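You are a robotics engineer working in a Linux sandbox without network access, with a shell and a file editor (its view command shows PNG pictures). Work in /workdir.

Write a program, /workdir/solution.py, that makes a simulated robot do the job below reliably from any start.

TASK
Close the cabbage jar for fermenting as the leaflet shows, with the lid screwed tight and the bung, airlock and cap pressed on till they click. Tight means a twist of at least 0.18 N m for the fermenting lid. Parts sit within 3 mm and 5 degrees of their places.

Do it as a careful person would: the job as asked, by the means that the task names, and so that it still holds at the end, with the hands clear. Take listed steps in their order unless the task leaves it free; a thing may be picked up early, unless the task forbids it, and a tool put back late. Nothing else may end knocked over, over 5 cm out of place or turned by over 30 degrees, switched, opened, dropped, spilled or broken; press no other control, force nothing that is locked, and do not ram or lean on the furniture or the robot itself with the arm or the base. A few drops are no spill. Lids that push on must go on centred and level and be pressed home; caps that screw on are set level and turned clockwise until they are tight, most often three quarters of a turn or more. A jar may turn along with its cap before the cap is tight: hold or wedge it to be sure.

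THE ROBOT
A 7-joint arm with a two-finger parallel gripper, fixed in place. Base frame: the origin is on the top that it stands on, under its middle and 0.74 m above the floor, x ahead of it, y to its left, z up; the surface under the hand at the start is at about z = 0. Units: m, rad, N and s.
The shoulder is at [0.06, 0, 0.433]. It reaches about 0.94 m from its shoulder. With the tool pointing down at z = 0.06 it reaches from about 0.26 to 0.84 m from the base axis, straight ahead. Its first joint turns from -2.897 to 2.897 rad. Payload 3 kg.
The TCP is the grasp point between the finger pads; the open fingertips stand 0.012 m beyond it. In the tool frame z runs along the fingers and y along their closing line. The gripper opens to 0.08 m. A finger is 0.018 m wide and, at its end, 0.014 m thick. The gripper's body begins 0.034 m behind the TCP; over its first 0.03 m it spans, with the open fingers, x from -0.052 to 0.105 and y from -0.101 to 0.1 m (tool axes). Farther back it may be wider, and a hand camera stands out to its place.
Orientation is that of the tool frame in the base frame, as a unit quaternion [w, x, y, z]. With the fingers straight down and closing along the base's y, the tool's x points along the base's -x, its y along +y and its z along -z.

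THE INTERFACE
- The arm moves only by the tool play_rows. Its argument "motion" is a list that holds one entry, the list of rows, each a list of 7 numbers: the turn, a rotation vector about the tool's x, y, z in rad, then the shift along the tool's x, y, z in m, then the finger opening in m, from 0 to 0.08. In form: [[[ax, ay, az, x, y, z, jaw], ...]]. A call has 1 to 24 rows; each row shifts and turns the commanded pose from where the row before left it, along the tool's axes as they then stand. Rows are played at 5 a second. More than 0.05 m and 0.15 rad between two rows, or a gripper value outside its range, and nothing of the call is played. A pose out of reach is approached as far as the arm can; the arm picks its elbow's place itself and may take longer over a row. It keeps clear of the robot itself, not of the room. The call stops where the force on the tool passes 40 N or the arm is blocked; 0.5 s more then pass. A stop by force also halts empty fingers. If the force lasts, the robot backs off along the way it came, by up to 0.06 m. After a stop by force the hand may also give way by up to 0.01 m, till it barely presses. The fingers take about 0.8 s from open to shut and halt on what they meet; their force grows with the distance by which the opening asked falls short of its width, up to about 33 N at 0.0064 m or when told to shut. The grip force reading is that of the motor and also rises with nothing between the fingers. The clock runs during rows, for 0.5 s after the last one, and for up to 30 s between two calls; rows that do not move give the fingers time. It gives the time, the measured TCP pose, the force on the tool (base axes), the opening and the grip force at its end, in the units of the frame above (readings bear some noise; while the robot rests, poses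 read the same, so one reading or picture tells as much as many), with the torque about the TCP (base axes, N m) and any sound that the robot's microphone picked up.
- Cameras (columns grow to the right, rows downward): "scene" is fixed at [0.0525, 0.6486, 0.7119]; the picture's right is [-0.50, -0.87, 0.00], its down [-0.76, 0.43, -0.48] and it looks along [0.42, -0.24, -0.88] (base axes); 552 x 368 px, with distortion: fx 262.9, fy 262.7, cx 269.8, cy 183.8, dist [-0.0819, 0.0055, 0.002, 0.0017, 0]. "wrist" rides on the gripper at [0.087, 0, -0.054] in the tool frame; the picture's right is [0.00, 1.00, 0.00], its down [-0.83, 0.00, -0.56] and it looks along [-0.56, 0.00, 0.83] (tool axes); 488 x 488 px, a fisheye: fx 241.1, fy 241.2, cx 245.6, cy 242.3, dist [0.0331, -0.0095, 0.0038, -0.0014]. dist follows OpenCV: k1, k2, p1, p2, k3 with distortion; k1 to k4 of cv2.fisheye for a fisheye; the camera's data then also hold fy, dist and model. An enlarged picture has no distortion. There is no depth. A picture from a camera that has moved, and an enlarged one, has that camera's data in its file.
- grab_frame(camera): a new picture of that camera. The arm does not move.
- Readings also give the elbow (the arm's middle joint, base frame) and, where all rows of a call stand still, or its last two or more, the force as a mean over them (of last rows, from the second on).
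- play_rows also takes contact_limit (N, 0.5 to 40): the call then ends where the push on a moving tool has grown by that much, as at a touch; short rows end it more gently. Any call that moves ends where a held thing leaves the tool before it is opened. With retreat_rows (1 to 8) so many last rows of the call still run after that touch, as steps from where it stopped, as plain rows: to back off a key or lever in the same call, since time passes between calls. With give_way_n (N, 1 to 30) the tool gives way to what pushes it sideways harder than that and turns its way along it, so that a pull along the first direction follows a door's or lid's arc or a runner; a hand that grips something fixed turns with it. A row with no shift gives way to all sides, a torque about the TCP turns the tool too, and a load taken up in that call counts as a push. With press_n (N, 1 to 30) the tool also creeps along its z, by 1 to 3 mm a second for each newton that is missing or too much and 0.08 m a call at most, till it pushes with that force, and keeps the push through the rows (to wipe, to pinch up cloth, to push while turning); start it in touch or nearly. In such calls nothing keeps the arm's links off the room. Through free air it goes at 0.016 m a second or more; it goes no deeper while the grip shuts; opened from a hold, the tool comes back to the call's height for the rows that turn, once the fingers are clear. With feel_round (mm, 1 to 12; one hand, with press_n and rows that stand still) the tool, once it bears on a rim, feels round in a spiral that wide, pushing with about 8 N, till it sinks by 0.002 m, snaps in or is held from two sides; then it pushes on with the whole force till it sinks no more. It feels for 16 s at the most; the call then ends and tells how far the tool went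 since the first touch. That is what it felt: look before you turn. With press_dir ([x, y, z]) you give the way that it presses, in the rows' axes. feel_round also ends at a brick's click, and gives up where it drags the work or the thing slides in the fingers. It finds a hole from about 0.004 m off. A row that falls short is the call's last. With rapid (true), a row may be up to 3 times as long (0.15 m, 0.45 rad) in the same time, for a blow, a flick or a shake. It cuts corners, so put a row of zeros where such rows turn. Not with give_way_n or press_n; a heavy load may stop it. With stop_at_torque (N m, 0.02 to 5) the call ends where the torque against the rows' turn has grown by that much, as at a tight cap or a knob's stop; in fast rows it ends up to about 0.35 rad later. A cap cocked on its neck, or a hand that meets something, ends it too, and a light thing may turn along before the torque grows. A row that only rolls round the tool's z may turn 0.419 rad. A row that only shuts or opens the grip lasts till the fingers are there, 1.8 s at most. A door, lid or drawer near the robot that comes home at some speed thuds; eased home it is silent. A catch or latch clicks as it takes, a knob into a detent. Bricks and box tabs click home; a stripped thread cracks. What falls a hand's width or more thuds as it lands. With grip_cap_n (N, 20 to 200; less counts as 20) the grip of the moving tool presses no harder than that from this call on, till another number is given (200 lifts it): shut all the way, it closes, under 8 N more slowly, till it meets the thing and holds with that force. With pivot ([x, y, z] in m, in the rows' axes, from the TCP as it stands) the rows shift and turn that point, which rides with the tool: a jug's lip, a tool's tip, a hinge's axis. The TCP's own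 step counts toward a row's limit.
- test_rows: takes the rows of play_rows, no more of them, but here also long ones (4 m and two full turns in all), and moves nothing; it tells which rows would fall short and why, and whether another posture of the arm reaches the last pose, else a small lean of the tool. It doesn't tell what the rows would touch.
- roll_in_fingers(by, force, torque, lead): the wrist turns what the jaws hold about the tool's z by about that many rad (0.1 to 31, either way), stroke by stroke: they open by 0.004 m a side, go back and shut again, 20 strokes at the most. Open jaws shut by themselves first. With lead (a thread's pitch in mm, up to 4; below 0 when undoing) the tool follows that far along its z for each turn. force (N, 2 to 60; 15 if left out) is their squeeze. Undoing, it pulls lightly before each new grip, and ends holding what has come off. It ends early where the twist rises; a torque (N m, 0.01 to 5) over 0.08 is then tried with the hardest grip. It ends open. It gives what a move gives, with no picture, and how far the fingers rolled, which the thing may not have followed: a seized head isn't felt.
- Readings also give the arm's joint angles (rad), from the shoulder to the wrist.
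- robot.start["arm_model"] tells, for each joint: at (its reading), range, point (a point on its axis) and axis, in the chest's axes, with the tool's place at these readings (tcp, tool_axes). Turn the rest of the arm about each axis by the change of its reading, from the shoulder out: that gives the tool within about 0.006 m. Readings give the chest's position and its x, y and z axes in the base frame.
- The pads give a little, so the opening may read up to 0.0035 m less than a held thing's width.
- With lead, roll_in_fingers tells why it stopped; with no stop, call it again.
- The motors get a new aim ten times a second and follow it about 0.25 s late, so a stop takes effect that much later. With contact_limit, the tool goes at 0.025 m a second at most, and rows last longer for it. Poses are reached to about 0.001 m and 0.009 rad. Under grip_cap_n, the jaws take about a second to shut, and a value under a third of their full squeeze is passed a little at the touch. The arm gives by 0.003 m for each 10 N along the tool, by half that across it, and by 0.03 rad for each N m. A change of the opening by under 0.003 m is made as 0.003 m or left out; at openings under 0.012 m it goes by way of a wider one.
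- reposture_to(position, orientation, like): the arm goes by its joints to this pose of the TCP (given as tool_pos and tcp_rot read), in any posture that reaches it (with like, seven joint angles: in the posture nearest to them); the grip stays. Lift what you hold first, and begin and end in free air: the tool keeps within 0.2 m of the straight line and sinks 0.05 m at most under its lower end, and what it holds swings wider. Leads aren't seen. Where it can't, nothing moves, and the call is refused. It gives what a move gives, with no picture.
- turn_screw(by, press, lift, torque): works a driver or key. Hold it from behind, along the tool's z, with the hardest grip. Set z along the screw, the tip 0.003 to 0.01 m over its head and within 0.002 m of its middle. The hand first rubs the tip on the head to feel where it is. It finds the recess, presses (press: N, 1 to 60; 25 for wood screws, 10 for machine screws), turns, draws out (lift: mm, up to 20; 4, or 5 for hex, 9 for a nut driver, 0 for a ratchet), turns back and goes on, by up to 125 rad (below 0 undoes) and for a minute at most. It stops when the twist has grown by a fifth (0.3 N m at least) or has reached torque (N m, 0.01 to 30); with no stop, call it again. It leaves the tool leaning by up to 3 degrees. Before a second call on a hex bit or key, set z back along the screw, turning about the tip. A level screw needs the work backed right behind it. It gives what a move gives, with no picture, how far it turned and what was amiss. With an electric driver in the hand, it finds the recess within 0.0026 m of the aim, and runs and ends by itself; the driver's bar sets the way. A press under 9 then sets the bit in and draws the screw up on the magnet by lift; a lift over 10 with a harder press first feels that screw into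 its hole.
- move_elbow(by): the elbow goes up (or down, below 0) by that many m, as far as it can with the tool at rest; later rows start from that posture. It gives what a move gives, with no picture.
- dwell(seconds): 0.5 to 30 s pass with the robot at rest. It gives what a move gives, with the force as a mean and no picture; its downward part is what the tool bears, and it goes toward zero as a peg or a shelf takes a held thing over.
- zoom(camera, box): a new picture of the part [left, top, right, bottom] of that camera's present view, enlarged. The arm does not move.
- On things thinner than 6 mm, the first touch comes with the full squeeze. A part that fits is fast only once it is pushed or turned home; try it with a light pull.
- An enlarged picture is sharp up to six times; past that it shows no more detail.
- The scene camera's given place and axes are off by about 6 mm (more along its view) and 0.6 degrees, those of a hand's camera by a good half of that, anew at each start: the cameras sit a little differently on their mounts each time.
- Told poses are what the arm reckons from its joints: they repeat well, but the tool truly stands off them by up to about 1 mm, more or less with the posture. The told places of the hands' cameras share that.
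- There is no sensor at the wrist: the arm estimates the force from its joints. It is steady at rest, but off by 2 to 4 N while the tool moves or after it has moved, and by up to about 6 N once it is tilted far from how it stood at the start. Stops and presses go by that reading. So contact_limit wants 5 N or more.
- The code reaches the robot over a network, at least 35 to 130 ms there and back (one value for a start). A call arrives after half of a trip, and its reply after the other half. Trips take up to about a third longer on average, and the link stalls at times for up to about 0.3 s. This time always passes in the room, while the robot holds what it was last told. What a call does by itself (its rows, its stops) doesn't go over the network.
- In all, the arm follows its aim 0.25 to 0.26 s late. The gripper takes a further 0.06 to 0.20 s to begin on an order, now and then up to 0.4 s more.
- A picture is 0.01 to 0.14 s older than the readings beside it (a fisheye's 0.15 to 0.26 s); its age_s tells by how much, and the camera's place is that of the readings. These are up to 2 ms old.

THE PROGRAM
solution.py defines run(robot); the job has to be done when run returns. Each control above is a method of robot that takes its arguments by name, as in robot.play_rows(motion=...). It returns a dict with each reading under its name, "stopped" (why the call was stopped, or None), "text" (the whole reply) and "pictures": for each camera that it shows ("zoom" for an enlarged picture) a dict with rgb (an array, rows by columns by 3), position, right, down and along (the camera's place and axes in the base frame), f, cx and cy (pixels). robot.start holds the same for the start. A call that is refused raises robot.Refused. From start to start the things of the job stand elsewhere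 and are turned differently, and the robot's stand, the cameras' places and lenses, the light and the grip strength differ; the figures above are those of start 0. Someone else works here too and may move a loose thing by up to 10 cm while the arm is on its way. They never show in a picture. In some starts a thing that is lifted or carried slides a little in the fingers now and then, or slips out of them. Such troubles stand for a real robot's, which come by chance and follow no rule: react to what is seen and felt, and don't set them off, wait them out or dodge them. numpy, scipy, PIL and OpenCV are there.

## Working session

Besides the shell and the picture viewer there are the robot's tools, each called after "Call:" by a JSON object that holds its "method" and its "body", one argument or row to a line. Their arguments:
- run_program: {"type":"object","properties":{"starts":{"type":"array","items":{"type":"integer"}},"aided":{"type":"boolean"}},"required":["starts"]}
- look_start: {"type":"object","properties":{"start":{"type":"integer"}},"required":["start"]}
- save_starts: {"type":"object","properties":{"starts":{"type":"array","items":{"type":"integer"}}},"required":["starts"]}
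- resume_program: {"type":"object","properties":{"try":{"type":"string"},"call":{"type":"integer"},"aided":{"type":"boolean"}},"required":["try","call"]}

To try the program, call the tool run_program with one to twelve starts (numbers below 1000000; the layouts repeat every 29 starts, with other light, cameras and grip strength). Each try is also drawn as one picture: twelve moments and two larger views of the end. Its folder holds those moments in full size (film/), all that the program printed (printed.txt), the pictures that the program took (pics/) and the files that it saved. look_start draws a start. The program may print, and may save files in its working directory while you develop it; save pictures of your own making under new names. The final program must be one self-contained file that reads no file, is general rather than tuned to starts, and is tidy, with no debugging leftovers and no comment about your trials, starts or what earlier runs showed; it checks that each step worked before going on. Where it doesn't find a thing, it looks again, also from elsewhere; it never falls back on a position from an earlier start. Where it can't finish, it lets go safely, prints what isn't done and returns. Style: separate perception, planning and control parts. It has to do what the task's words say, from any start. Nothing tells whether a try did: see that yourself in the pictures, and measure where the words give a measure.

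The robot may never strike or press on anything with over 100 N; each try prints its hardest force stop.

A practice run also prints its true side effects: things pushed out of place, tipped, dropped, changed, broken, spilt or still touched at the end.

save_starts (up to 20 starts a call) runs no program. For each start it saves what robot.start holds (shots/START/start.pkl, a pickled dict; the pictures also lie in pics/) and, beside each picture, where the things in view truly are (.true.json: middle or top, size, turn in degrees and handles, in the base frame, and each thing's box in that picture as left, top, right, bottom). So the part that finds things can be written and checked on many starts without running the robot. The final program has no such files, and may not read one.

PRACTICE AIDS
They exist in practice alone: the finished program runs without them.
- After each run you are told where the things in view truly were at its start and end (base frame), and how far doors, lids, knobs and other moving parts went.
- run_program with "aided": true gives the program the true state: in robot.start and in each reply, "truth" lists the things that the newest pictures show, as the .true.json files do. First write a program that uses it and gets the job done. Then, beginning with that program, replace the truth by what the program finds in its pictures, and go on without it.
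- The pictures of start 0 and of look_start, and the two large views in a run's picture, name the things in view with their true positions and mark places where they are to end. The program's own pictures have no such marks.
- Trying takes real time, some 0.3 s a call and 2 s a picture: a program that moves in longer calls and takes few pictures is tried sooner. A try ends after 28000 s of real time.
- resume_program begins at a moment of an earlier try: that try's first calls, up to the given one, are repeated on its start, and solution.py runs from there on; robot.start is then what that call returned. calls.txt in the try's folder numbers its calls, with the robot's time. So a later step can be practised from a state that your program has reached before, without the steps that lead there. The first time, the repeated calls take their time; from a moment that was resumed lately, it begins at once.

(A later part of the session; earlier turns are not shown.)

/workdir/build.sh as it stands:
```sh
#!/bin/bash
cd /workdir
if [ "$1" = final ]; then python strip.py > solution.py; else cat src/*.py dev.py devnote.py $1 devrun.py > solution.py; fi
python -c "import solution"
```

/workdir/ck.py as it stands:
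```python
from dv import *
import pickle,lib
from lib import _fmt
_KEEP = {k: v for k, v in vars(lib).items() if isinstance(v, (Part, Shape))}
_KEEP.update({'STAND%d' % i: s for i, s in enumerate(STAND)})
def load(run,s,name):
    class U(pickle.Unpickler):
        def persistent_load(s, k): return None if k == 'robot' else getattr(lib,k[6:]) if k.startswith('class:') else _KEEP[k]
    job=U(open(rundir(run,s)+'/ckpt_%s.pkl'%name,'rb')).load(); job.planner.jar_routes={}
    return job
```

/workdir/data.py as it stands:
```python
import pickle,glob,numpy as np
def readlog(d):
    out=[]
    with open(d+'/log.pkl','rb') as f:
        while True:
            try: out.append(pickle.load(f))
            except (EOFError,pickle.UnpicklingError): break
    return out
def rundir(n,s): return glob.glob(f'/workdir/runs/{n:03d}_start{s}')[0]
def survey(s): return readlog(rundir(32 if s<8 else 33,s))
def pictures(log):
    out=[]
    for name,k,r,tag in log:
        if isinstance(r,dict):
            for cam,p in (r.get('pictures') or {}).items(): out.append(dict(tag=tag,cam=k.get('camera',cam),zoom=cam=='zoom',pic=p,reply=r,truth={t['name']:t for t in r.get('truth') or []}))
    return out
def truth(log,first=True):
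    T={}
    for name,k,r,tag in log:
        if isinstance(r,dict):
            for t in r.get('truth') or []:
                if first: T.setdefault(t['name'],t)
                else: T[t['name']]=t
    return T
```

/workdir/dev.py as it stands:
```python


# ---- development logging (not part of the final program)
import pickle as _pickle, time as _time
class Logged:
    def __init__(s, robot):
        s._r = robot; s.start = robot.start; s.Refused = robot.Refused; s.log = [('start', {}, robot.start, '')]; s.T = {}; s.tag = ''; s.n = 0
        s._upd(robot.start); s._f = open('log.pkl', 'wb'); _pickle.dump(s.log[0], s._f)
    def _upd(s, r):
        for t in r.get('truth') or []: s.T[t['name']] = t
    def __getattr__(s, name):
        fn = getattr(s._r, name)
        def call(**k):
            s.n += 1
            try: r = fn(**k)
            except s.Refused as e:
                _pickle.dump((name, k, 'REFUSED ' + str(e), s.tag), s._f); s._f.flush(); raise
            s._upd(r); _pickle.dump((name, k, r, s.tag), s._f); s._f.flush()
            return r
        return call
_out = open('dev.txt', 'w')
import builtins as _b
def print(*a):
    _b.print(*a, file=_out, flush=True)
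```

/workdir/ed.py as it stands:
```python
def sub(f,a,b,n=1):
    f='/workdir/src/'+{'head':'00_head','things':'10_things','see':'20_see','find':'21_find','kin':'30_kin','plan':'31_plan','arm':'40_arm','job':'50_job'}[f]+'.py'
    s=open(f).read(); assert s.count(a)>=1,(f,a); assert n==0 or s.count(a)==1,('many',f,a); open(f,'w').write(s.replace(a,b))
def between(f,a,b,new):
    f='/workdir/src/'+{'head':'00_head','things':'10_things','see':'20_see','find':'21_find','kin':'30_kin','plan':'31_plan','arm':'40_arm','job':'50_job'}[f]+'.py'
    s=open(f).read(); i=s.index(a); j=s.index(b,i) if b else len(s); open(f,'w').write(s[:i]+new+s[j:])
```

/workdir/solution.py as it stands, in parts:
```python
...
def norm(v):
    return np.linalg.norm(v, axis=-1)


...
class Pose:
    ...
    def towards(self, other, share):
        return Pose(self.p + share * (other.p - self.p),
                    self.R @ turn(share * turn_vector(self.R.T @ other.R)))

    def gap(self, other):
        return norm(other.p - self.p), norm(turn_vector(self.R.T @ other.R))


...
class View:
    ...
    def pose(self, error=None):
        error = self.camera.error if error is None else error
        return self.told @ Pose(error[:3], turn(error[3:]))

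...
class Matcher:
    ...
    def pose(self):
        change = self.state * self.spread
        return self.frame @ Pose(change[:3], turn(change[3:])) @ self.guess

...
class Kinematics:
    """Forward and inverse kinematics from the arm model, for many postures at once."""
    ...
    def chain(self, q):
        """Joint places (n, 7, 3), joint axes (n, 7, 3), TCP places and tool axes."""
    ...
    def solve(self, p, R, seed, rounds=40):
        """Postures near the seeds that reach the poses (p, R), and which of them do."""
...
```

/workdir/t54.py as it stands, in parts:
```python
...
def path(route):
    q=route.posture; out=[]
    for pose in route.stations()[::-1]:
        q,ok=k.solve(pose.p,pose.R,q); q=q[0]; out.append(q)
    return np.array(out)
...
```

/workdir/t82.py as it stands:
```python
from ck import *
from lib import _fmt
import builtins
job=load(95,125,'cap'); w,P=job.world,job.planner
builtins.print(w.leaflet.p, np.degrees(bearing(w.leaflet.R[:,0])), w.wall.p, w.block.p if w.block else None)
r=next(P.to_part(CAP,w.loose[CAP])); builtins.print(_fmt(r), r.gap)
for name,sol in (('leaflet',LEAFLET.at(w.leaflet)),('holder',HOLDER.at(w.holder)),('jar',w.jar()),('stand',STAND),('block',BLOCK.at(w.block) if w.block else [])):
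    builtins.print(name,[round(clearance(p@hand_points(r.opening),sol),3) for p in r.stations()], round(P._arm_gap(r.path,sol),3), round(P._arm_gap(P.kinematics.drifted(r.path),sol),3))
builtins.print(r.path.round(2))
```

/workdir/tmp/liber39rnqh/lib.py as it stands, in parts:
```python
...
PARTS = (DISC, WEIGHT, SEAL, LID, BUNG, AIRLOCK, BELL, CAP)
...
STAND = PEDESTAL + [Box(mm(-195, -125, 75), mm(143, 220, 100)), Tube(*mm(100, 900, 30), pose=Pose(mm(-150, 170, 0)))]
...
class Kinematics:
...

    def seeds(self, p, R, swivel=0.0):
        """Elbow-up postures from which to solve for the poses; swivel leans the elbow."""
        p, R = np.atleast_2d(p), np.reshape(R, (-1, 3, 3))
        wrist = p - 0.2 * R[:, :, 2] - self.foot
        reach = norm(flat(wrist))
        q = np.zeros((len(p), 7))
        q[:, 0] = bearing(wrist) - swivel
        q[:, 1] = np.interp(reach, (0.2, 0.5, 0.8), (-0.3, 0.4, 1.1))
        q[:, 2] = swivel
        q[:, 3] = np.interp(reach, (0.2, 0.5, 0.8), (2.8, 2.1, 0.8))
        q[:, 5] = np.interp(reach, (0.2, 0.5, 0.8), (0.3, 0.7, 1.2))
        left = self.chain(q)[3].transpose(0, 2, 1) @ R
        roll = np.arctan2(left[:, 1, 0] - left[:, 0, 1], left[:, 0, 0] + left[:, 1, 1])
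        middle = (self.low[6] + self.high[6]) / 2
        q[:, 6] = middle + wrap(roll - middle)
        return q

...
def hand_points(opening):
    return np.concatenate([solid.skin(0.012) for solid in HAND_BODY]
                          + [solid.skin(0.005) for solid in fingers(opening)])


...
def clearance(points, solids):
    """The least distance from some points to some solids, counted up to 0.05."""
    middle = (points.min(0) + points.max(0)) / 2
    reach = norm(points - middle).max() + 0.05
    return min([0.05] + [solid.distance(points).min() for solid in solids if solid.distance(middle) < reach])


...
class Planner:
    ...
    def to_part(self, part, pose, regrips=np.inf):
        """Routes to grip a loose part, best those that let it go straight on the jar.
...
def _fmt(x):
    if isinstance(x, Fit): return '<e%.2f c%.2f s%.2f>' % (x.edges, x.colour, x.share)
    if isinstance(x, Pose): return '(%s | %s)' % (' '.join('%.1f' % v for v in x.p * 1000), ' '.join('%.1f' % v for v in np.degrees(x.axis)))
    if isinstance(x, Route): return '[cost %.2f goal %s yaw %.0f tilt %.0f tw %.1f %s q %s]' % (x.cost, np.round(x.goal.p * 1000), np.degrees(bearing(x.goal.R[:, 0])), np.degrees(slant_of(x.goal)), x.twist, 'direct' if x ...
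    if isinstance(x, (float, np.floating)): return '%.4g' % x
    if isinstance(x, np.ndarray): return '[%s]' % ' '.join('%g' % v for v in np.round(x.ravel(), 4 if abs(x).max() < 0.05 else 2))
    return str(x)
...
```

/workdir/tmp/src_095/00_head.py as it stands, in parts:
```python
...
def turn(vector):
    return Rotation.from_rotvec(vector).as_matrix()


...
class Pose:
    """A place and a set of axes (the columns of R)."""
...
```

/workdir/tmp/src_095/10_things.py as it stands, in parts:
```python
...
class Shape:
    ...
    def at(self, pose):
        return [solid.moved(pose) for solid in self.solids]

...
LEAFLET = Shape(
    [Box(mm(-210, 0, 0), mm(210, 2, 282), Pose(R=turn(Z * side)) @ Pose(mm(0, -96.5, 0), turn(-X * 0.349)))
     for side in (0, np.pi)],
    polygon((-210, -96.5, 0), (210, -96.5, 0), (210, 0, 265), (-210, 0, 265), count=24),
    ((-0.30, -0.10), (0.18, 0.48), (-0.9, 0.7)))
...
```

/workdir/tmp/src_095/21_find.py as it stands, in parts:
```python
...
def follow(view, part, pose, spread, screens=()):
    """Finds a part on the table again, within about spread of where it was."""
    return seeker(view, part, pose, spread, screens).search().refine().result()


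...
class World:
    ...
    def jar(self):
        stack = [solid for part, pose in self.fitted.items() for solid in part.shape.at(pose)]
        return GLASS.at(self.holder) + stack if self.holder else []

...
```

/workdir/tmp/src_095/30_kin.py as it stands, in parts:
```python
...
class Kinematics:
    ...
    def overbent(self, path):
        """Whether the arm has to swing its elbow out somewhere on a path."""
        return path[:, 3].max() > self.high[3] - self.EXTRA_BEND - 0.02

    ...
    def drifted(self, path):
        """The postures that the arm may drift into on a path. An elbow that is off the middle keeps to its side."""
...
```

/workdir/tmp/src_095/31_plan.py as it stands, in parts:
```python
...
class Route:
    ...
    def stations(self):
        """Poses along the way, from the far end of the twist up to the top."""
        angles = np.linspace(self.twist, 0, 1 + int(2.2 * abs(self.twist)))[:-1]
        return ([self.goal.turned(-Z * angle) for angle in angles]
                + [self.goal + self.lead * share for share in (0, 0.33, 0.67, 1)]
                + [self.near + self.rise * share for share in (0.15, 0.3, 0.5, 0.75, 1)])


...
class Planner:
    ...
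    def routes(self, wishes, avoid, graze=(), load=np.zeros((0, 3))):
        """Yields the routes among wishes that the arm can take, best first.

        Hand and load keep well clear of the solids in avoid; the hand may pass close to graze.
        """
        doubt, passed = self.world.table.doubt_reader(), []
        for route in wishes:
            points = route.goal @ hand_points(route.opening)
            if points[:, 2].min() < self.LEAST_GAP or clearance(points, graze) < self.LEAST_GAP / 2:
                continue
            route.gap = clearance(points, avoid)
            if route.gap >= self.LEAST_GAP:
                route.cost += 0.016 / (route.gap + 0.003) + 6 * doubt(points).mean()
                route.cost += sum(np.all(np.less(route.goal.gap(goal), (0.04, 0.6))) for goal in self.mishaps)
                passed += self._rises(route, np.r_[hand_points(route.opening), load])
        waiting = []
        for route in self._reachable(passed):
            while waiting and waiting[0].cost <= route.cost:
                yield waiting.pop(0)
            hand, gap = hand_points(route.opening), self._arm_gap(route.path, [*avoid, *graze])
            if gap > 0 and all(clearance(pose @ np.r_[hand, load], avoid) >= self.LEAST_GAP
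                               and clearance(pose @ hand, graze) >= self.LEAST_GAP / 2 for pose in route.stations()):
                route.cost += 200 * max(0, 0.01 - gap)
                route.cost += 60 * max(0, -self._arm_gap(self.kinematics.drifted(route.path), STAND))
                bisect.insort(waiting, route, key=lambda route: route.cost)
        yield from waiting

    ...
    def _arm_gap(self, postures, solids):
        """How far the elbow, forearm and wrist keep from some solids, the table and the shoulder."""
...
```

```bash
cd /workdir && python - <<'E'
from data import *
import numpy as np
log=readlog(rundir(95,'125'))
for i in (338,339,340,342,343,345,356,357,369,370,371):
    n,k,r,t=log[i]; print(i,n,r.get('tool_pos'),np.round(r['joint angles'],2) if 'joint angles' in r else '',r.get('elbow'),r.get('wrist_force'),r.get('stopped'))
print(log[343][2]['text'][:700])
print(log[0][2]['arm_model']['range'])
E
```

```text
338 play_rows [0.3879, -0.1233, 0.1117] [-0.22  0.36  0.03  2.71  1.11  0.09 -2.35] [0.2431, -0.0389, 0.7011] [0.3, 0.6, 1.2] None
339 play_rows [0.3867, -0.1231, 0.0709] [-0.42  0.54  0.23  2.59  1.38 -0.02 -2.65] [0.2781, -0.077, 0.6641] [1.0, -0.9, 1.8] None
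340 dwell [0.3866, -0.1231, 0.0708] [-0.42  0.54  0.23  2.59  1.38 -0.02 -2.65] [0.2779, -0.077, 0.6631] [0.9, -0.8, 1.4] None
342 play_rows [0.3892, -0.12, 0.0489] [-0.52  0.65  0.33  2.49  1.6  -0.1  -2.91] [0.2941, -0.102, 0.6369] [0.5, 0.2, 1.9] None
343 play_rows [0.3911, -0.1168, 0.0249] [-0.38  0.73  0.21  2.39  1.84 -0.05 -3.12] [0.317, -0.086, 0.616] [0.8, 0.9, 0.9] stopped in row 3: the arm was blocked (forearm on something outside); the commanded pose is now the measured one
345 play_rows [0.3887, -0.1207, 0.0701] [-0.42  0.54  0.24  2.6   1.32 -0.04 -2.58] [0.279, -0.077, 0.6629] [1.5, 0.5, 1.1] None
356 play_rows [0.391, -0.1174, 0.0245] [-0.41  0.73  0.23  2.39  1.81 -0.05 -3.1 ] [0.315, -0.0909, 0.616] [0.3, -0.5, 1.8] None
357 play_rows [0.3913, -0.1166, 0.0165] [-0.34  0.75  0.16  2.37  1.9  -0.01 -3.18] [0.3229, -0.0781, 0.61] [0.8, 0.1, 2.0] stopped in row 1: the arm was blocked; the commanded pose is now the measured one
369 play_rows [0.3913, -0.1167, 0.0474] [-0.34  0.6   0.    2.71  0.01 -0.17 -0.35] [0.2931, -0.0821, 0.6468] [1.3, 0.0, 1.8] None
370 play_rows [0.3907, -0.1175, 0.0233] [-0.34  0.7   0.    2.66  0.01 -0.22 -0.35] [0.3101, -0.0891, 0.623] [0.7, 0.1, 0.1] None
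371 play_rows [0.3921, -0.1171, 0.0153] [-0.34  0.72  0.    2.65  0.01 -0.23 -0.35] [0.3161, -0.09, 0.6149] [1.2, -0.2, 2.3] None
time: 575.8
tool_pos: [0.3911, -0.1168, 0.0249]
tcp_rot: [0.039, -0.499, 0.865, 0.023]
wrist_force: [0.8, 0.9, 0.9]
torque: [-0.31, 0.14, -0.08]
opening: 0.0559
grasp_force: 0.2
joint angles: [-0.384, 0.726, 0.209, 2.386, 1.843, -0.052, -3.119]
elbow: [0.317, -0.086, 0.616]
joints allow a turn about the tool's z of: [6.283, -0.698]
the forearm leant on something, up to 16 N
chest position: [-0.0001, 0.0001, 0.433]
chest axes: [[1.0, 0.0, 0.0], [0.0, 1.0, 0.0], [0.0, 0.0, 1.0]]
stops so far: 1
stopped in row 3: the arm was blocked (forearm on something outside); the commanded pose is now the measured one
[[-2.86234, 2.86234], [-1.72788, 1.72788], [-2.86234, 2.86234], [0.10472, 3.03687], [-2.86234, 2.86234], [-0.57596, 3.12414], [-3.64774, 2.07694]]
```

```bash
cd /workdir && cat > t83.py <<'E'
from data import *
import numpy as np, glob, re, sys, os
for d in sorted(glob.glob('runs/0[89][0-9]_start*')+glob.glob('runs/1*_start*')):
    if int(d[5:8])<int(sys.argv[1]) or not os.path.exists(d+'/log.pkl'): continue
    log=readlog(d); low=[]
    for i,(n,k,r,t) in enumerate(log):
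        if not isinstance(r,dict): continue
        m=re.findall(r'.*leant.*',r.get('text',''))
        if m: print(d,i,m,np.round(r['joint angles'],2) if 'joint angles' in r else '')
        if n=='play_rows' and 'joint angles' in r and r['joint angles'][5]<0.15 and r['tool_pos'][2]<0.06 and abs(r['joint angles'][4])>0.9 and k['motion'][0][-1][6]<0.045 and not np.any(np.array(k['motion'][0])[:,:6]): low.append((i,np.round(r['joint angles'],1).tolist()))
    print(d,len(log),low[:4])
E
python t83.py 85 | cut -c1-250
```

```text
runs/085_start22 528 []
runs/085_start23 514 [(485, [-0.1, 0.7, 0.1, 2.5, 2.0, 0.1, -0.8])]
runs/087_start57 416 []
runs/087_start74 478 []
runs/087_start78 561 [(493, [-1.2, 0.6, 0.3, 2.8, 1.0, -0.0, -3.5])]
runs/088_start116 405 []
runs/088_start117 452 []
runs/088_start118 453 [(282, [-0.0, 0.8, -0.4, 2.3, -1.5, -0.1, -0.4])]
runs/088_start119 666 []
runs/088_start120 404 []
runs/089_start119 389 []
runs/090_start119 26 []
runs/091_start119 920 []
runs/092_start119 18 []
runs/093_start119 19 []
runs/094_start119 109 []
runs/095_start121 417 []
runs/095_start122 414 []
runs/095_start123 450 []
runs/095_start124 371 []
runs/095_start125 343 ['the forearm leant on something, up to 16 N'] [-0.38  0.73  0.21  2.39  1.84 -0.05 -3.12]
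runs/095_start125 357 ['the forearm leant on something, up to 12 N'] [-0.34  0.75  0.16  2.37  1.9  -0.01 -3.18]
runs/095_start125 399 []
```

```bash
cd /workdir && cat > t84.py <<'E'
from data import *
import numpy as np, glob, re, sys, os, pickle
out=[]
for d in sorted(glob.glob('runs/0[789][0-9]_start*')):
    if int(d[5:8])<75 or not os.path.exists(d+'/log.pkl'): continue
    try: log=readlog(d)
    except Exception as e: continue
    if 'arm_model' not in log[0][2]: continue
    st={k:log[0][2][k] for k in ('arm_model','chest position','chest axes')}
    prev=None; items=[]
    for i,(n,k,r,t) in enumerate(log):
        if not isinstance(r,dict) or 'joint angles' not in r: continue
        if n=='play_rows' and prev is not None and not r.get('stopped') and 'press_n' not in k:
            items.append((i,np.array(prev['joint angles']),np.array(r['joint angles']),np.array(k['motion'][0]),r['time']-prev['time'],'contact_limit' in k))
        prev=r
    out.append((d,st,items)); del log
pickle.dump(out,open('tmp/moves.pkl','wb')); print(len(out),sum(len(o[2]) for o in out))
E
python t84.py
cat > t85.py <<'E'
from solution import *
import pickle,builtins
pr=builtins.print
np.set_printoptions(suppress=True,linewidth=200,precision=2)
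out=pickle.load(open('tmp/moves.pkl','rb'))
rows=[]
for d,st,items in out:
    K=Kinematics(st); K.JOINT_MARGIN=0
    items=[it for it in items if abs(it[3][:,:6]).sum()>0.015]
    if not items: continue
    A=[K.pose(it[1]) for it in items]; B=[K.pose(it[2]) for it in items]
    q=np.array([it[1] for it in items])
    for s in np.linspace(0,1,13)[1:]:
        P=[a.towards(b,s) for a,b in zip(A,B)]
        q,ok=K.solve(np.array([p.p for p in P]),np.array([p.R for p in P]),q)
    real=np.array([it[2] for it in items])
    J1=K.chain(q)[0]; J2=K.chain(real)[0]
    for it,qq,j1,j2,a,b in zip(items,q,J1,J2,A,B):
        if a.gap(b)[1]<1.5: rows.append((norm(j1[4]-j2[4]),norm(j1[3]-j2[3]),d,it[0],it[1],it[2],qq,b.p-a.p))
w=np.array([r[0] for r in rows]); e=np.array([r[1] for r in rows])
pr(len(rows),np.percentile(w,[50,90,99,99.9])*1000,np.percentile(e,[50,90,99,99.9])*1000)
for r in sorted(rows,key=lambda r:-r[0])[:22]: pr('%.3f %.3f'%r[:2],r[2][5:],r[3],r[4],r[5],r[6],r[7])
E
python t85.py | cut -c1-220
```

```text
33 5431
3280 [ 0.13  0.94  4.11 30.18] [  0.35   2.68  10.34 123.8 ]
0.115 0.278 090_start119 14 [ 0.76  0.6   0.02  2.33 -0.07  0.25 -3.08] [-0.37  1.03  0.88  2.33 -2.49  0.59 -1.42] [ 0.82  0.72 -0.02  2.5  -0.   -0.58 -3.12] [ 0. -0. -0.]
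0.059 0.262 076_start19 554 [-0.06 -0.51 -0.06  3.   -0.06  0.81 -3.2 ] [ 0.78 -1.03 -1.16  3.   -1.06  1.12 -2.53] [-0.06 -0.57 -0.07  3.08 -0.05  0.67 -3.21] [-0.    0.   -0.01]
0.054 0.208 076_start19 625 [-0.1  -0.55 -0.01  3.03 -0.02  0.75 -0.09] [-0.85 -0.86  1.    3.03  0.91  0.94 -0.73] [-0.1  -0.59 -0.02  3.09 -0.02  0.65 -0.1 ] [ 0. -0. -0.]
0.035 0.151 095_start125 313 [ 0.05  0.34  0.08  2.98  0.56  0.22 -3.31] [ 0.8  -0.7  -0.95  2.9  -0.46  1.16 -2.5 ] [ 0.12 -0.46 -0.16  2.92  0.02  1.06 -2.9 ] [ 0.05 -0.    0.19]
0.018 0.046 079_start48 271 [ 0.28 -0.39 -0.56  3.02 -0.1   0.59  0.9 ] [ 0.57 -0.39 -0.95  3.03 -0.37  0.53  1.07] [ 0.32 -0.31 -0.59  3.04 -0.06  0.5   0.87] [-0.01  0.   -0.02]
0.016 0.053 085_start22 356 [-1.21 -0.34  0.65  3.01  0.49  0.75  0.01] [-1.38 -0.44  1.03  3.03  0.5   0.69 -0.63] [-1.13 -0.34  0.69  3.05  0.23  0.64 -0.45] [ 0.    0.   -0.01]
0.016 0.002 087_start57 380 [-0.29 -0.33 -0.06  2.67 -0.03  0.79 -3.48] [-0.33  0.3  -0.07  2.96 -0.16 -0.12 -3.38] [-0.36  0.3   0.03  2.96  0.08 -0.12 -3.56] [-0.09  0.04 -0.23]
0.013 0.045 090_start119 20 [-0.37  1.03  0.88  2.33 -2.5   0.59 -1.41] [-0.64  1.36  0.97  2.41 -2.86  0.81 -1.52] [-0.56  1.24  0.95  2.4  -2.86  0.77 -1.38] [0. 0. 0.]
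0.012 0.007 095_start122 378 [-1.44 -0.5  -0.08  2.82 -0.05  0.83 -3.3 ] [-1.51  0.33 -0.01  2.84 -0.05 -0.03 -3.3 ] [-1.48  0.33  0.01  2.84  0.13 -0.03 -3.43] [-0.    0.01 -0.23]
0.011 0.006 087_start57 381 [-0.33  0.3  -0.07  2.96 -0.16 -0.12 -3.38] [-0.24  0.52 -0.18  2.92 -0.3  -0.3  -3.25] [-0.3   0.51 -0.09  2.93 -0.14 -0.29 -3.38] [-0.02  0.   -0.04]
0.008 0.027 079_start48 410 [ 0.12 -0.52 -0.29  3.03 -0.24  0.74 -3.09] [ 0.26 -0.49 -0.48  3.03 -0.37  0.71 -3.  ] [ 0.12 -0.46 -0.3   3.04 -0.24  0.69 -3.09] [ 0.   -0.   -0.01]
0.008 0.022 079_start48 274 [ 0.57 -0.39 -0.95  3.03 -0.36  0.53  1.06] [ 0.67 -0.42 -1.09  3.03 -0.5   0.53  1.15] [ 0.58 -0.37 -0.96  3.04 -0.36  0.5   1.05] [-0. -0. -0.]
0.008 0.022 085_start23 486 [-0.12  0.72  0.06  2.48  2.    0.06 -0.77] [-0.48  0.53  0.39  2.71  1.36 -0.1  -0.18] [-0.35  0.52  0.27  2.69  1.48 -0.04 -0.27] [ 0.   -0.01  0.06]
0.008 0.013 087_start78 491 [-0.99  0.45  0.12  2.83  0.95  0.16 -3.4 ] [-1.17  0.58  0.28  2.8   0.94  0.04 -3.43] [-1.1   0.58  0.24  2.78  1.05  0.07 -3.52] [-0.    0.01 -0.02]
0.007 0.006 076_start19 215 [ 0.46  0.8  -0.05  2.18 -0.14 -0.04 -2.83] [ 0.5   0.63 -0.06  2.3  -0.04  0.01 -2.91] [ 0.47  0.63 -0.05  2.3  -0.14  0.01 -2.83] [-0.01 -0.    0.05]
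0.007 0.021 079_start20 244 [-0.18 -0.08 -0.08  3.02 -0.39  0.48 -0.25] [ 0.05 -0.28 -0.33  3.03 -0.42  0.67 -0.24] [-0.15 -0.27 -0.08  3.04 -0.31  0.65 -0.32] [ 0.   -0.    0.04]
0.006 0.014 088_start119 221 [ 0.47  0.14 -0.02  2.14  0.01  0.87 -3.47] [ 0.39  0.56  0.06  2.16 -0.09  0.42 -3.4 ] [ 0.47  0.56 -0.02  2.16  0.01  0.42 -3.47] [ 0.   -0.   -0.21]
0.006 0.014 089_start119 8 [ 0.48  0.14 -0.02  2.14  0.    0.87 -3.47] [ 0.39  0.56  0.06  2.16 -0.08  0.42 -3.41] [ 0.47  0.56 -0.01  2.16  0.02  0.42 -3.48] [-0.   -0.   -0.21]
0.006 0.003 088_start117 308 [ 0.87  0.94  0.14  2.08 -0.33 -0.44 -3.25] [ 0.46  0.41  0.57  2.32 -0.36 -0.08 -3.22] [ 0.45  0.42  0.57  2.31 -0.44 -0.08 -3.15] [ 0.   -0.    0.21]
0.006 0.011 077_start16 29 [ 0.76 -0.04  0.12  2.37  0.01  0.82 -0.69] [ 0.87  0.49  0.01  2.38 -0.02  0.28 -0.67] [ 0.8   0.49  0.06  2.38 -0.11  0.28 -0.6 ] [ 0.   -0.   -0.22]
0.006 0.013 094_start119 8 [ 0.48  0.14 -0.02  2.13  0.01  0.87 -3.47] [ 0.39  0.56  0.06  2.16 -0.08  0.42 -3.41] [ 0.47  0.56 -0.01  2.16  0.01  0.42 -3.47] [ 0.   -0.   -0.21]
0.006 0.013 091_start119 8 [ 0.48  0.14 -0.02  2.14  0.01  0.87 -3.47] [ 0.39  0.56  0.06  2.15 -0.07  0.42 -3.42] [ 0.47  0.56 -0.01  2.16  0.02  0.42 -3.48] [ 0.   -0.   -0.21]
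```

```bash
cd /workdir && cat >> t82.py <<'E'
K=P.kinematics
import time
for n in (2,4,8):
    t0=time.time(); st=r.stations()[::-1]
    fine=[a.towards(b,s) for a,b in zip(st,st[1:]) for s in np.arange(1,n+1)/n]
    path=K.follow([fine],r.path[-1]).get(0); builtins.print(n,path[[3*n-1,4*n-1,-1]].round(2),time.time()-t0)
real=np.array([[-0.384, 0.726, 0.209, 2.386, 1.843, -0.052, -3.119]])
T=Pose((0.666,0.001,0),turn(Z*np.radians(-145)))
for name,sol in (('leaflet',LEAFLET.at(w.leaflet)),('true leaflet',LEAFLET.at(T)),('jar',w.jar())):
    builtins.print(name,P._arm_gap(real,sol),P._arm_gap(path,sol),P._arm_gap(r.path,sol))
E
python t82.py | tail -13
```

```text
 [-0.21 -0.51 -0.2   2.82  0.    0.81 -1.43]]
2 [[-0.04  0.18 -0.2   2.81  0.81  0.18 -2.08]
 [-0.18  0.36 -0.    2.71  1.14  0.11 -2.37]
 [-0.31  0.74  0.13  2.38  1.87  0.01 -3.13]] 0.012424230575561523
4 [[-0.06  0.18 -0.17  2.81  0.8   0.18 -2.07]
 [-0.21  0.36  0.02  2.71  1.12  0.1  -2.35]
 [-0.33  0.75  0.15  2.37  1.89 -0.01 -3.16]] 0.023339033126831055
8 [[-0.08  0.18 -0.16  2.81  0.79  0.18 -2.06]
 [-0.23  0.36  0.04  2.71  1.1   0.09 -2.34]
 [-0.35  0.75  0.17  2.36  1.9  -0.02 -3.18]] 0.04139876365661621
leaflet -0.0663325597428836 -0.06866701046947576 0.028930290838780993
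true leaflet -0.06217039458690211 -0.06879922380095913 0.03391993278027293
jar 0.030367206653571094 0.03284667487759717 0.013811764305118837
```

```bash
cd /workdir && python - <<'E'
from ed import *
sub('kin','''    def seeds(self''','''    def retraced(self, poses, path):
        """A path as the arm really takes it from the last pose to the first, or None if it gets stuck.
        With the wrist nearly straight, the forearm rolls in a way that only small steps foretell."""
        if path[:, 5].min() > 0.4 or self.overbent(path):
            return path
        steps = [a.towards(b, share) for a, b in zip(poses[:0:-1], poses[-2::-1]) for share in (0, 1 / 3, 2 / 3)]
        postures = self.follow([steps + poses[:1]], path[-1]).get(0)
        return None if postures is None else postures[::-3]

    def seeds(self''')
between('plan','''            hand, gap = hand_points(route.opening), self._arm_gap''','''        yield from waiting''','''            hand, solids = hand_points(route.opening), [*avoid, *graze]
            if self._arm_gap(route.path, solids) <= 0 or any(
                    clearance(pose @ np.r_[hand, load], avoid) < self.LEAST_GAP
                    or clearance(pose @ hand, graze) < self.LEAST_GAP / 2 for pose in route.stations()):
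                continue
            route.path = self.kinematics.retraced(route.stations(), route.path)
            gap = 0 if route.path is None else self._arm_gap(route.path, solids)
            if gap > 0:
                route.cost += 200 * max(0, 0.01 - gap)
                route.cost += 60 * max(0, -self._arm_gap(self.kinematics.drifted(route.path), STAND))
                bisect.insort(waiting, route, key=lambda route: route.cost)
''')
E
./build.sh && cat ck.py && cat > t86.py <<'E'
from ck import *
from lib import _fmt
import builtins,glob,sys,os
orig=Kinematics.retraced
for d in sorted(glob.glob('runs/08[578]_start*')+glob.glob('runs/095_start*')+glob.glob('runs/079_start*')):
    run,start=int(d[5:8]),int(d.split('start')[1])
    for part in PARTS[4:]:
        try: job=load(run,start,part.name)
        except Exception as e: continue
        w,P=job.world,job.planner
        if part not in w.loose: continue
        res=[]
        for f in (lambda s,a,b:b, orig):
            Kinematics.retraced=f; P.jar_routes={}; t0=time.time()
            r=next(P.to_part(part,w.loose[part]),None); res.append((r,time.time()-t0))
        a,b=res[0][0],res[1][0]
        if (a is None)!=(b is None) or (a and (abs(a.cost-b.cost)>0.01)):
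            builtins.print(run,start,part.name,'%.1f %.1f'%(res[0][1],res[1][1]),'\n   ',_fmt(a),'\n   ',_fmt(b),flush=True)
E
time python t86.py 2>&1 | cut -c1-150
```

```text
from dv import *
import pickle,lib
from lib import _fmt
_KEEP = {k: v for k, v in vars(lib).items() if isinstance(v, (Part, Shape))}
_KEEP.update({'STAND%d' % i: s for i, s in enumerate(STAND)})
def load(run,s,name):
    class U(pickle.Unpickler):
        def persistent_load(s, k): return None if k == 'robot' else getattr(lib,k[6:]) if k.startswith('class:') else _KEEP[k]
    job=U(open(rundir(run,s)+'/ckpt_%s.pkl'%name,'rb')).load(); job.planner.jar_routes={}
    return job
87 78 bell 3.3 3.5 
    [cost 3.07 goal [ 215. -187.   35.] yaw -90 tilt -17 tw 0.0 direct q [-1.9 -0.8  0.9  2.7  0.7  1.4 -3.1]] 
    [cost 3.26 goal [ 215. -187.   35.] yaw -105 tilt -17 tw 0.0 direct q [-1.  -0.4 -0.1  2.7  0.2  1.1 -2.5]]
95 125 cap 2.1 2.4 
    [cost 1.81 goal [ 390. -118.   16.] yaw -120 tilt -6 tw 0.0 direct q [-0.2 -0.5 -0.2  2.8  0.   0.8 -1.4]] 
    [cost 2.45 goal [ 390. -118.   16.] yaw -165 tilt -6 tw 0.0 direct q [-0.3 -0.5 -0.1  2.8 -0.   0.7 -0.6]]
real	7m6.816s
user	7m6.044s
sys	0m0.283s
```

Call:
{"method": "run_program", "body": {
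  "starts": [126,127,128,129,130]
}}

```text
start 126: the program ran to its end; ended at 718 s after 419 calls; force stops 0; side effects: none; picture: runs/096_start126/film.png
truly, at the start (base frame, m): follower disc middle [0.085, 0.274, 0.025], turned -23.0 degrees; stoneware weight middle [0.053, 0.55, 0.02], turned -54.0 degrees; rim seal middle [0.228, 0.403, 0.006], turned -101.0 degrees; airlock bell middle [0.351, -0.003, 0.016], turned -9.0 degrees; fermenting lid middle [0.388, 0.474, 0.021], turned -147.0 degrees; rubber bung middle [0.297, -0.067, 0.011], turned 152.0 degrees; airlock middle [0.139, -0.254, 0.017], turned -41.0 degrees; airlock cap middle [0.278, 0.01, 0.008], turned -118.0 degrees; cabbage jar middle [0.255, 0.16, 0.079], turned -90.0 degrees; leaflet middle [0.515, 0.165, 0.133], turned -98.0 degrees
truly, at the end (base frame, m): follower disc middle [0.255, 0.161, 0.119], turned -73.0 degrees; stoneware weight middle [0.255, 0.16, 0.119], turned -119.0 degrees; airlock bell middle [0.256, 0.16, 0.217], turned 3.0 degrees; fermenting lid middle [0.255, 0.16, 0.151], turned 18.0 degrees; rubber bung middle [0.255, 0.16, 0.173], turned -167.0 degrees; airlock middle [0.256, 0.16, 0.207], turned 97.0 degrees; airlock cap middle [0.256, 0.16, 0.243], turned -148.0 degrees; cabbage jar middle [0.255, 0.16, 0.079], turned -95.0 degrees; leaflet middle [0.515, 0.165, 0.133], turned -98.0 degrees
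airlock: it slipped out of the fingers
The jar is closed.

start 127: the program ran to its end; ended at 807 s after 481 calls; force stops 0; side effects: none; picture: runs/096_start127/film.png
truly, at the start (base frame, m): follower disc middle [0.892, 0.091, 0.025], turned 0.0 degrees; stoneware weight middle [0.655, -0.123, 0.02], turned -126.0 degrees; rim seal middle [0.617, 0.163, 0.006], turned 73.0 degrees; airlock bell middle [0.381, -0.05, 0.016], turned 82.0 degrees; fermenting lid middle [0.811, -0.059, 0.021], turned -142.0 degrees; rubber bung middle [0.472, 0.031, 0.011], turned -48.0 degrees; airlock middle [0.391, -0.195, 0.017], turned 26.0 degrees; airlock cap middle [0.316, -0.153, 0.008], turned 75.0 degrees
truly, at the end (base frame, m): follower disc middle [0.511, -0.105, 0.119], turned 168.0 degrees; stoneware weight middle [0.511, -0.105, 0.119], turned -131.0 degrees; airlock bell middle [0.512, -0.105, 0.218], turned -113.0 degrees; fermenting lid middle [0.51, -0.105, 0.151], turned -77.0 degrees; rubber bung middle [0.51, -0.105, 0.173], turned 6.0 degrees; airlock middle [0.511, -0.105, 0.207], turned 64.0 degrees; airlock cap middle [0.511, -0.105, 0.243], turned 89.0 degrees; cabbage jar middle [0.51, -0.105, 0.079], turned 177.0 degrees; leaflet middle [0.533, -0.386, 0.133], turned 167.0 degrees
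airlock: it slipped out of the fingers
airlock: it slipped out of the fingers
The jar is closed.

start 128: the program ran to its end; ended at 700 s after 424 calls; force stops 0; side effects: none; picture: runs/096_start128/film.png
truly, at the start (base frame, m): follower disc middle [0.436, 0.427, 0.025], turned 2.0 degrees; stoneware weight middle [0.676, 0.572, 0.02], turned -5.0 degrees; rim seal middle [0.694, 0.406, 0.006], turned -48.0 degrees; airlock bell middle [0.233, -0.124, 0.016], turned 81.0 degrees; fermenting lid middle [0.568, 0.301, 0.021], turned -117.0 degrees; rubber bung middle [0.307, 0.314, 0.011], turned 123.0 degrees; airlock middle [0.398, -0.05, 0.017], turned 146.0 degrees; airlock cap middle [0.275, 0.187, 0.008], turned 8.0 degrees; leaflet middle [0.664, 0.108, 0.133], turned -134.0 degrees; cabbage jar middle [0.435, 0.216, 0.079], turned -135.0 degrees; kraut spoon middle [0.417, -0.332, 0.008], turned -123.0 degrees; drying block middle [0.191, -0.007, 0.011], turned -135.0 degrees
truly, at the end (base frame, m): follower disc middle [0.435, 0.216, 0.119], turned -20.0 degrees; stoneware weight middle [0.435, 0.216, 0.119], turned 154.0 degrees; airlock bell middle [0.436, 0.216, 0.217], turned 139.0 degrees; fermenting lid middle [0.435, 0.216, 0.151], turned 82.0 degrees; rubber bung middle [0.435, 0.216, 0.173], turned 165.0 degrees; airlock middle [0.435, 0.216, 0.206], turned 43.0 degrees; airlock cap middle [0.435, 0.216, 0.243], turned -100.0 degrees; cabbage jar middle [0.435, 0.216, 0.079], turned -140.0 degrees; leaflet middle [0.664, 0.108, 0.133], turned -134.0 degrees
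bung: it slipped out of the fingers
The jar is closed.

start 129: the program ran to its end; ended at 646 s after 405 calls; force stops 0; side effects: none; picture: runs/096_start129/film.png
truly, at the start (base frame, m): follower disc middle [0.487, -0.353, 0.025], turned -88.0 degrees; stoneware weight middle [0.778, -0.138, 0.02], turned -135.0 degrees; rim seal middle [0.526, -0.121, 0.006], turned 115.0 degrees; airlock bell middle [0.191, -0.236, 0.016], turned 126.0 degrees; fermenting lid middle [0.65, -0.352, 0.021], turned 87.0 degrees; rubber bung middle [0.126, -0.364, 0.011], turned -21.0 degrees; airlock middle [0.181, -0.357, 0.017], turned -150.0 degrees; airlock cap middle [-0.069, -0.36, 0.008], turned 46.0 degrees; cabbage jar middle [0.36, -0.255, 0.079], turned -180.0 degrees; leaflet middle [0.346, -0.537, 0.133], turned 175.0 degrees
truly, at the end (base frame, m): follower disc middle [0.36, -0.255, 0.119], turned -4.0 degrees; stoneware weight middle [0.36, -0.255, 0.119], turned -154.0 degrees; airlock bell middle [0.36, -0.255, 0.217], turned 157.0 degrees; fermenting lid middle [0.36, -0.255, 0.151], turned 59.0 degrees; rubber bung middle [0.36, -0.255, 0.173], turned 141.0 degrees; airlock middle [0.361, -0.255, 0.206], turned -29.0 degrees; airlock cap middle [0.361, -0.255, 0.243], turned 31.0 degrees; cabbage jar middle [0.36, -0.255, 0.079], turned 175.0 degrees; leaflet middle [0.346, -0.537, 0.133], turned 175.0 degrees
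The jar is closed.

start 130: the program ran to its end; ended at 696 s after 432 calls; force stops 0; side effects: none; picture: runs/096_start130/film.png
truly, at the start (base frame, m): follower disc middle [0.551, 0.291, 0.025], turned 1.0 degrees; stoneware weight middle [0.474, 0.394, 0.02], turned -110.0 degrees; rim seal middle [0.623, 0.544, 0.006], turned 17.0 degrees; airlock bell middle [0.415, 0.047, 0.016], turned 68.0 degrees; fermenting lid middle [0.686, 0.198, 0.021], turned 36.0 degrees; rubber bung middle [0.405, 0.194, 0.011], turned 90.0 degrees; airlock middle [0.262, 0.031, 0.017], turned 57.0 degrees; airlock cap middle [0.375, -0.122, 0.008], turned -101.0 degrees; cabbage jar middle [0.506, 0.145, 0.079], turned -135.0 degrees
truly, at the end (base frame, m): follower disc middle [0.505, 0.145, 0.119], turned 146.0 degrees; stoneware weight middle [0.505, 0.145, 0.119], turned -145.0 degrees; airlock bell middle [0.506, 0.144, 0.217], turned 23.0 degrees; fermenting lid middle [0.506, 0.145, 0.151], turned 54.0 degrees; rubber bung middle [0.506, 0.145, 0.173], turned -131.0 degrees; airlock middle [0.506, 0.145, 0.206], turned 29.0 degrees; airlock cap middle [0.506, 0.145, 0.243], turned 124.0 degrees; cabbage jar middle [0.506, 0.145, 0.079], turned -140.0 degrees; leaflet middle [0.738, -0.023, 0.133], turned -142.0 degrees
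bung: the bung does not show between the fingers
The jar is closed.
```

Call:
{"method": "run_program", "body": {
  "starts": [131,132,133,134,135]
}}

```text
start 131: the program ran to its end; ended at 621 s after 374 calls; force stops 0; side effects: none; picture: runs/097_start131/film.png
truly, at the start (base frame, m): follower disc middle [0.48, -0.124, 0.025], turned 172.0 degrees; stoneware weight middle [0.7, -0.21, 0.02], turned -179.0 degrees; rim seal middle [0.792, -0.083, 0.006], turned -46.0 degrees; airlock bell middle [0.253, -0.331, 0.016], turned -116.0 degrees; fermenting lid middle [0.56, -0.323, 0.021], turned -39.0 degrees; rubber bung middle [-0.031, -0.336, 0.011], turned -114.0 degrees; airlock middle [0.207, -0.232, 0.017], turned 68.0 degrees; airlock cap middle [0.035, -0.31, 0.008], turned -176.0 degrees; cabbage jar middle [0.36, -0.255, 0.079], turned -180.0 degrees; leaflet middle [0.377, -0.522, 0.133], turned -176.0 degrees
truly, at the end (base frame, m): airlock bell middle [0.36, -0.255, 0.217], turned 96.0 degrees; fermenting lid middle [0.36, -0.255, 0.151], turned 23.0 degrees; rubber bung middle [0.36, -0.255, 0.173], turned 18.0 degrees; airlock middle [0.36, -0.255, 0.206], turned -45.0 degrees; airlock cap middle [0.36, -0.255, 0.243], turned -176.0 degrees; cabbage jar middle [0.36, -0.255, 0.079], turned 175.0 degrees; leaflet middle [0.377, -0.522, 0.133], turned -176.0 degrees
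The jar is closed.

start 132: the program ran to its end; ended at 674 s after 387 calls; force stops 0; side effects: none; picture: runs/097_start132/film.png
truly, at the start (base frame, m): follower disc middle [0.751, 0.318, 0.025], turned -101.0 degrees; stoneware weight middle [0.562, 0.486, 0.02], turned 70.0 degrees; rim seal middle [0.709, 0.457, 0.006], turned 42.0 degrees; airlock bell middle [0.408, 0.003, 0.016], turned -131.0 degrees; fermenting lid middle [0.396, 0.295, 0.021], turned -140.0 degrees; rubber bung middle [0.459, 0.074, 0.011], turned 171.0 degrees; airlock middle [0.313, -0.167, 0.017], turned 63.0 degrees; airlock cap middle [0.225, 0.034, 0.008], turned -141.0 degrees; cabbage jar middle [0.506, 0.145, 0.079], turned -135.0 degrees; drying block middle [0.262, -0.078, 0.011], turned -135.0 degrees
truly, at the end (base frame, m): follower disc middle [0.506, 0.145, 0.119], turned -109.0 degrees; stoneware weight middle [0.505, 0.145, 0.119], turned 50.0 degrees; airlock bell middle [0.504, 0.146, 0.217], turned 154.0 degrees; fermenting lid middle [0.506, 0.145, 0.151], turned -91.0 degrees; rubber bung middle [0.506, 0.145, 0.173], turned -5.0 degrees; airlock middle [0.506, 0.145, 0.206], turned 15.0 degrees; airlock cap middle [0.506, 0.145, 0.243], turned -125.0 degrees; cabbage jar middle [0.506, 0.145, 0.079], turned -139.0 degrees; leaflet middle [0.712, 0.022, 0.133], turned -132.0 degrees
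The jar is closed.

start 133: the program ran to its end; ended at 645 s after 367 calls; force stops 0; side effects: none; picture: runs/097_start133/film.png
truly, at the start (base frame, m): follower disc middle [0.544, 0.316, 0.025], turned -130.0 degrees; stoneware weight middle [0.637, 0.032, 0.02], turned 115.0 degrees; rim seal middle [0.793, 0.282, 0.006], turned -11.0 degrees; airlock bell middle [0.223, -0.004, 0.016], turned 7.0 degrees; fermenting lid middle [0.787, 0.143, 0.021], turned -110.0 degrees; rubber bung middle [0.423, 0.299, 0.011], turned -115.0 degrees; airlock middle [0.419, 0.238, 0.017], turned -51.0 degrees; airlock cap middle [0.33, 0.06, 0.008], turned -24.0 degrees; drying block middle [0.18, 0.11, 0.011], turned -180.0 degrees; cabbage jar middle [0.51, 0.095, 0.079], turned -180.0 degrees
truly, at the end (base frame, m): follower disc middle [0.51, 0.095, 0.119], turned -64.0 degrees; stoneware weight middle [0.51, 0.095, 0.119], turned 123.0 degrees; airlock bell middle [0.511, 0.095, 0.217], turned 22.0 degrees; fermenting lid middle [0.51, 0.095, 0.151], turned -33.0 degrees; rubber bung middle [0.51, 0.095, 0.173], turned 143.0 degrees; airlock middle [0.51, 0.095, 0.206], turned 14.0 degrees; airlock cap middle [0.51, 0.095, 0.242], turned -114.0 degrees; cabbage jar middle [0.51, 0.095, 0.079], turned 175.0 degrees; leaflet middle [0.572, -0.149, 0.133], turned -177.0 degrees
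The jar is closed.

start 134: the program ran to its end; ended at 740 s after 424 calls; force stops 0; side effects: none; picture: runs/097_start134/film.png
truly, at the start (base frame, m): follower disc middle [0.308, 0.204, 0.025], turned -58.0 degrees; stoneware weight middle [0.661, 0.382, 0.02], turned -71.0 degrees; rim seal middle [0.407, 0.326, 0.006], turned 44.0 degrees; airlock bell middle [0.393, 0.173, 0.016], turned -82.0 degrees; fermenting lid middle [0.562, 0.189, 0.021], turned -175.0 degrees; rubber bung middle [0.252, 0.068, 0.011], turned 129.0 degrees; airlock middle [0.348, -0.173, 0.017], turned 70.0 degrees; airlock cap middle [0.286, -0.035, 0.008], turned -55.0 degrees; leaflet middle [0.615, -0.187, 0.133], turned -143.0 degrees; cabbage jar middle [0.4, 0.039, 0.079], turned -135.0 degrees
truly, at the end (base frame, m): airlock bell middle [0.401, 0.04, 0.218], turned 159.0 degrees; fermenting lid middle [0.4, 0.039, 0.151], turned -112.0 degrees; rubber bung middle [0.4, 0.039, 0.173], turned 152.0 degrees; airlock middle [0.4, 0.039, 0.207], turned 5.0 degrees; airlock cap middle [0.401, 0.039, 0.243], turned -71.0 degrees; cabbage jar middle [0.4, 0.039, 0.079], turned -140.0 degrees; leaflet middle [0.615, -0.187, 0.133], turned -143.0 degrees
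The jar is closed.

start 135: the program ran to its end; ended at 749 s after 468 calls; force stops 0; side effects: none; picture: runs/097_start135/film.png
truly, at the start (base frame, m): follower disc middle [0.252, 0.162, 0.025], turned -16.0 degrees; stoneware weight middle [0.306, 0.336, 0.02], turned 130.0 degrees; rim seal middle [0.358, 0.111, 0.006], turned -36.0 degrees; airlock bell middle [0.43, -0.055, 0.016], turned -44.0 degrees; fermenting lid middle [0.56, 0.218, 0.021], turned -171.0 degrees; rubber bung middle [0.202, -0.117, 0.011], turned 105.0 degrees; airlock middle [-0.001, -0.393, 0.017], turned 117.0 degrees; airlock cap middle [0.298, -0.163, 0.008], turned -101.0 degrees; leaflet middle [0.589, -0.217, 0.133], turned -141.0 degrees; cabbage jar middle [0.329, -0.032, 0.079], turned -135.0 degrees; drying block middle [0.085, -0.255, 0.011], turned -135.0 degrees; kraut spoon middle [0.311, -0.58, 0.008], turned -123.0 degrees
truly, at the end (base frame, m): follower disc middle [0.328, -0.032, 0.119], turned -51.0 degrees; stoneware weight middle [0.329, -0.032, 0.119], turned 107.0 degrees; airlock bell middle [0.33, -0.033, 0.218], turned -14.0 degrees; fermenting lid middle [0.329, -0.032, 0.151], turned -3.0 degrees; rubber bung middle [0.329, -0.032, 0.173], turned 172.0 degrees; airlock middle [0.329, -0.032, 0.207], turned -15.0 degrees; airlock cap middle [0.33, -0.032, 0.243], turned 49.0 degrees; cabbage jar middle [0.329, -0.032, 0.079], turned -140.0 degrees; leaflet middle [0.589, -0.217, 0.133], turned -141.0 degrees
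The jar is closed.
```

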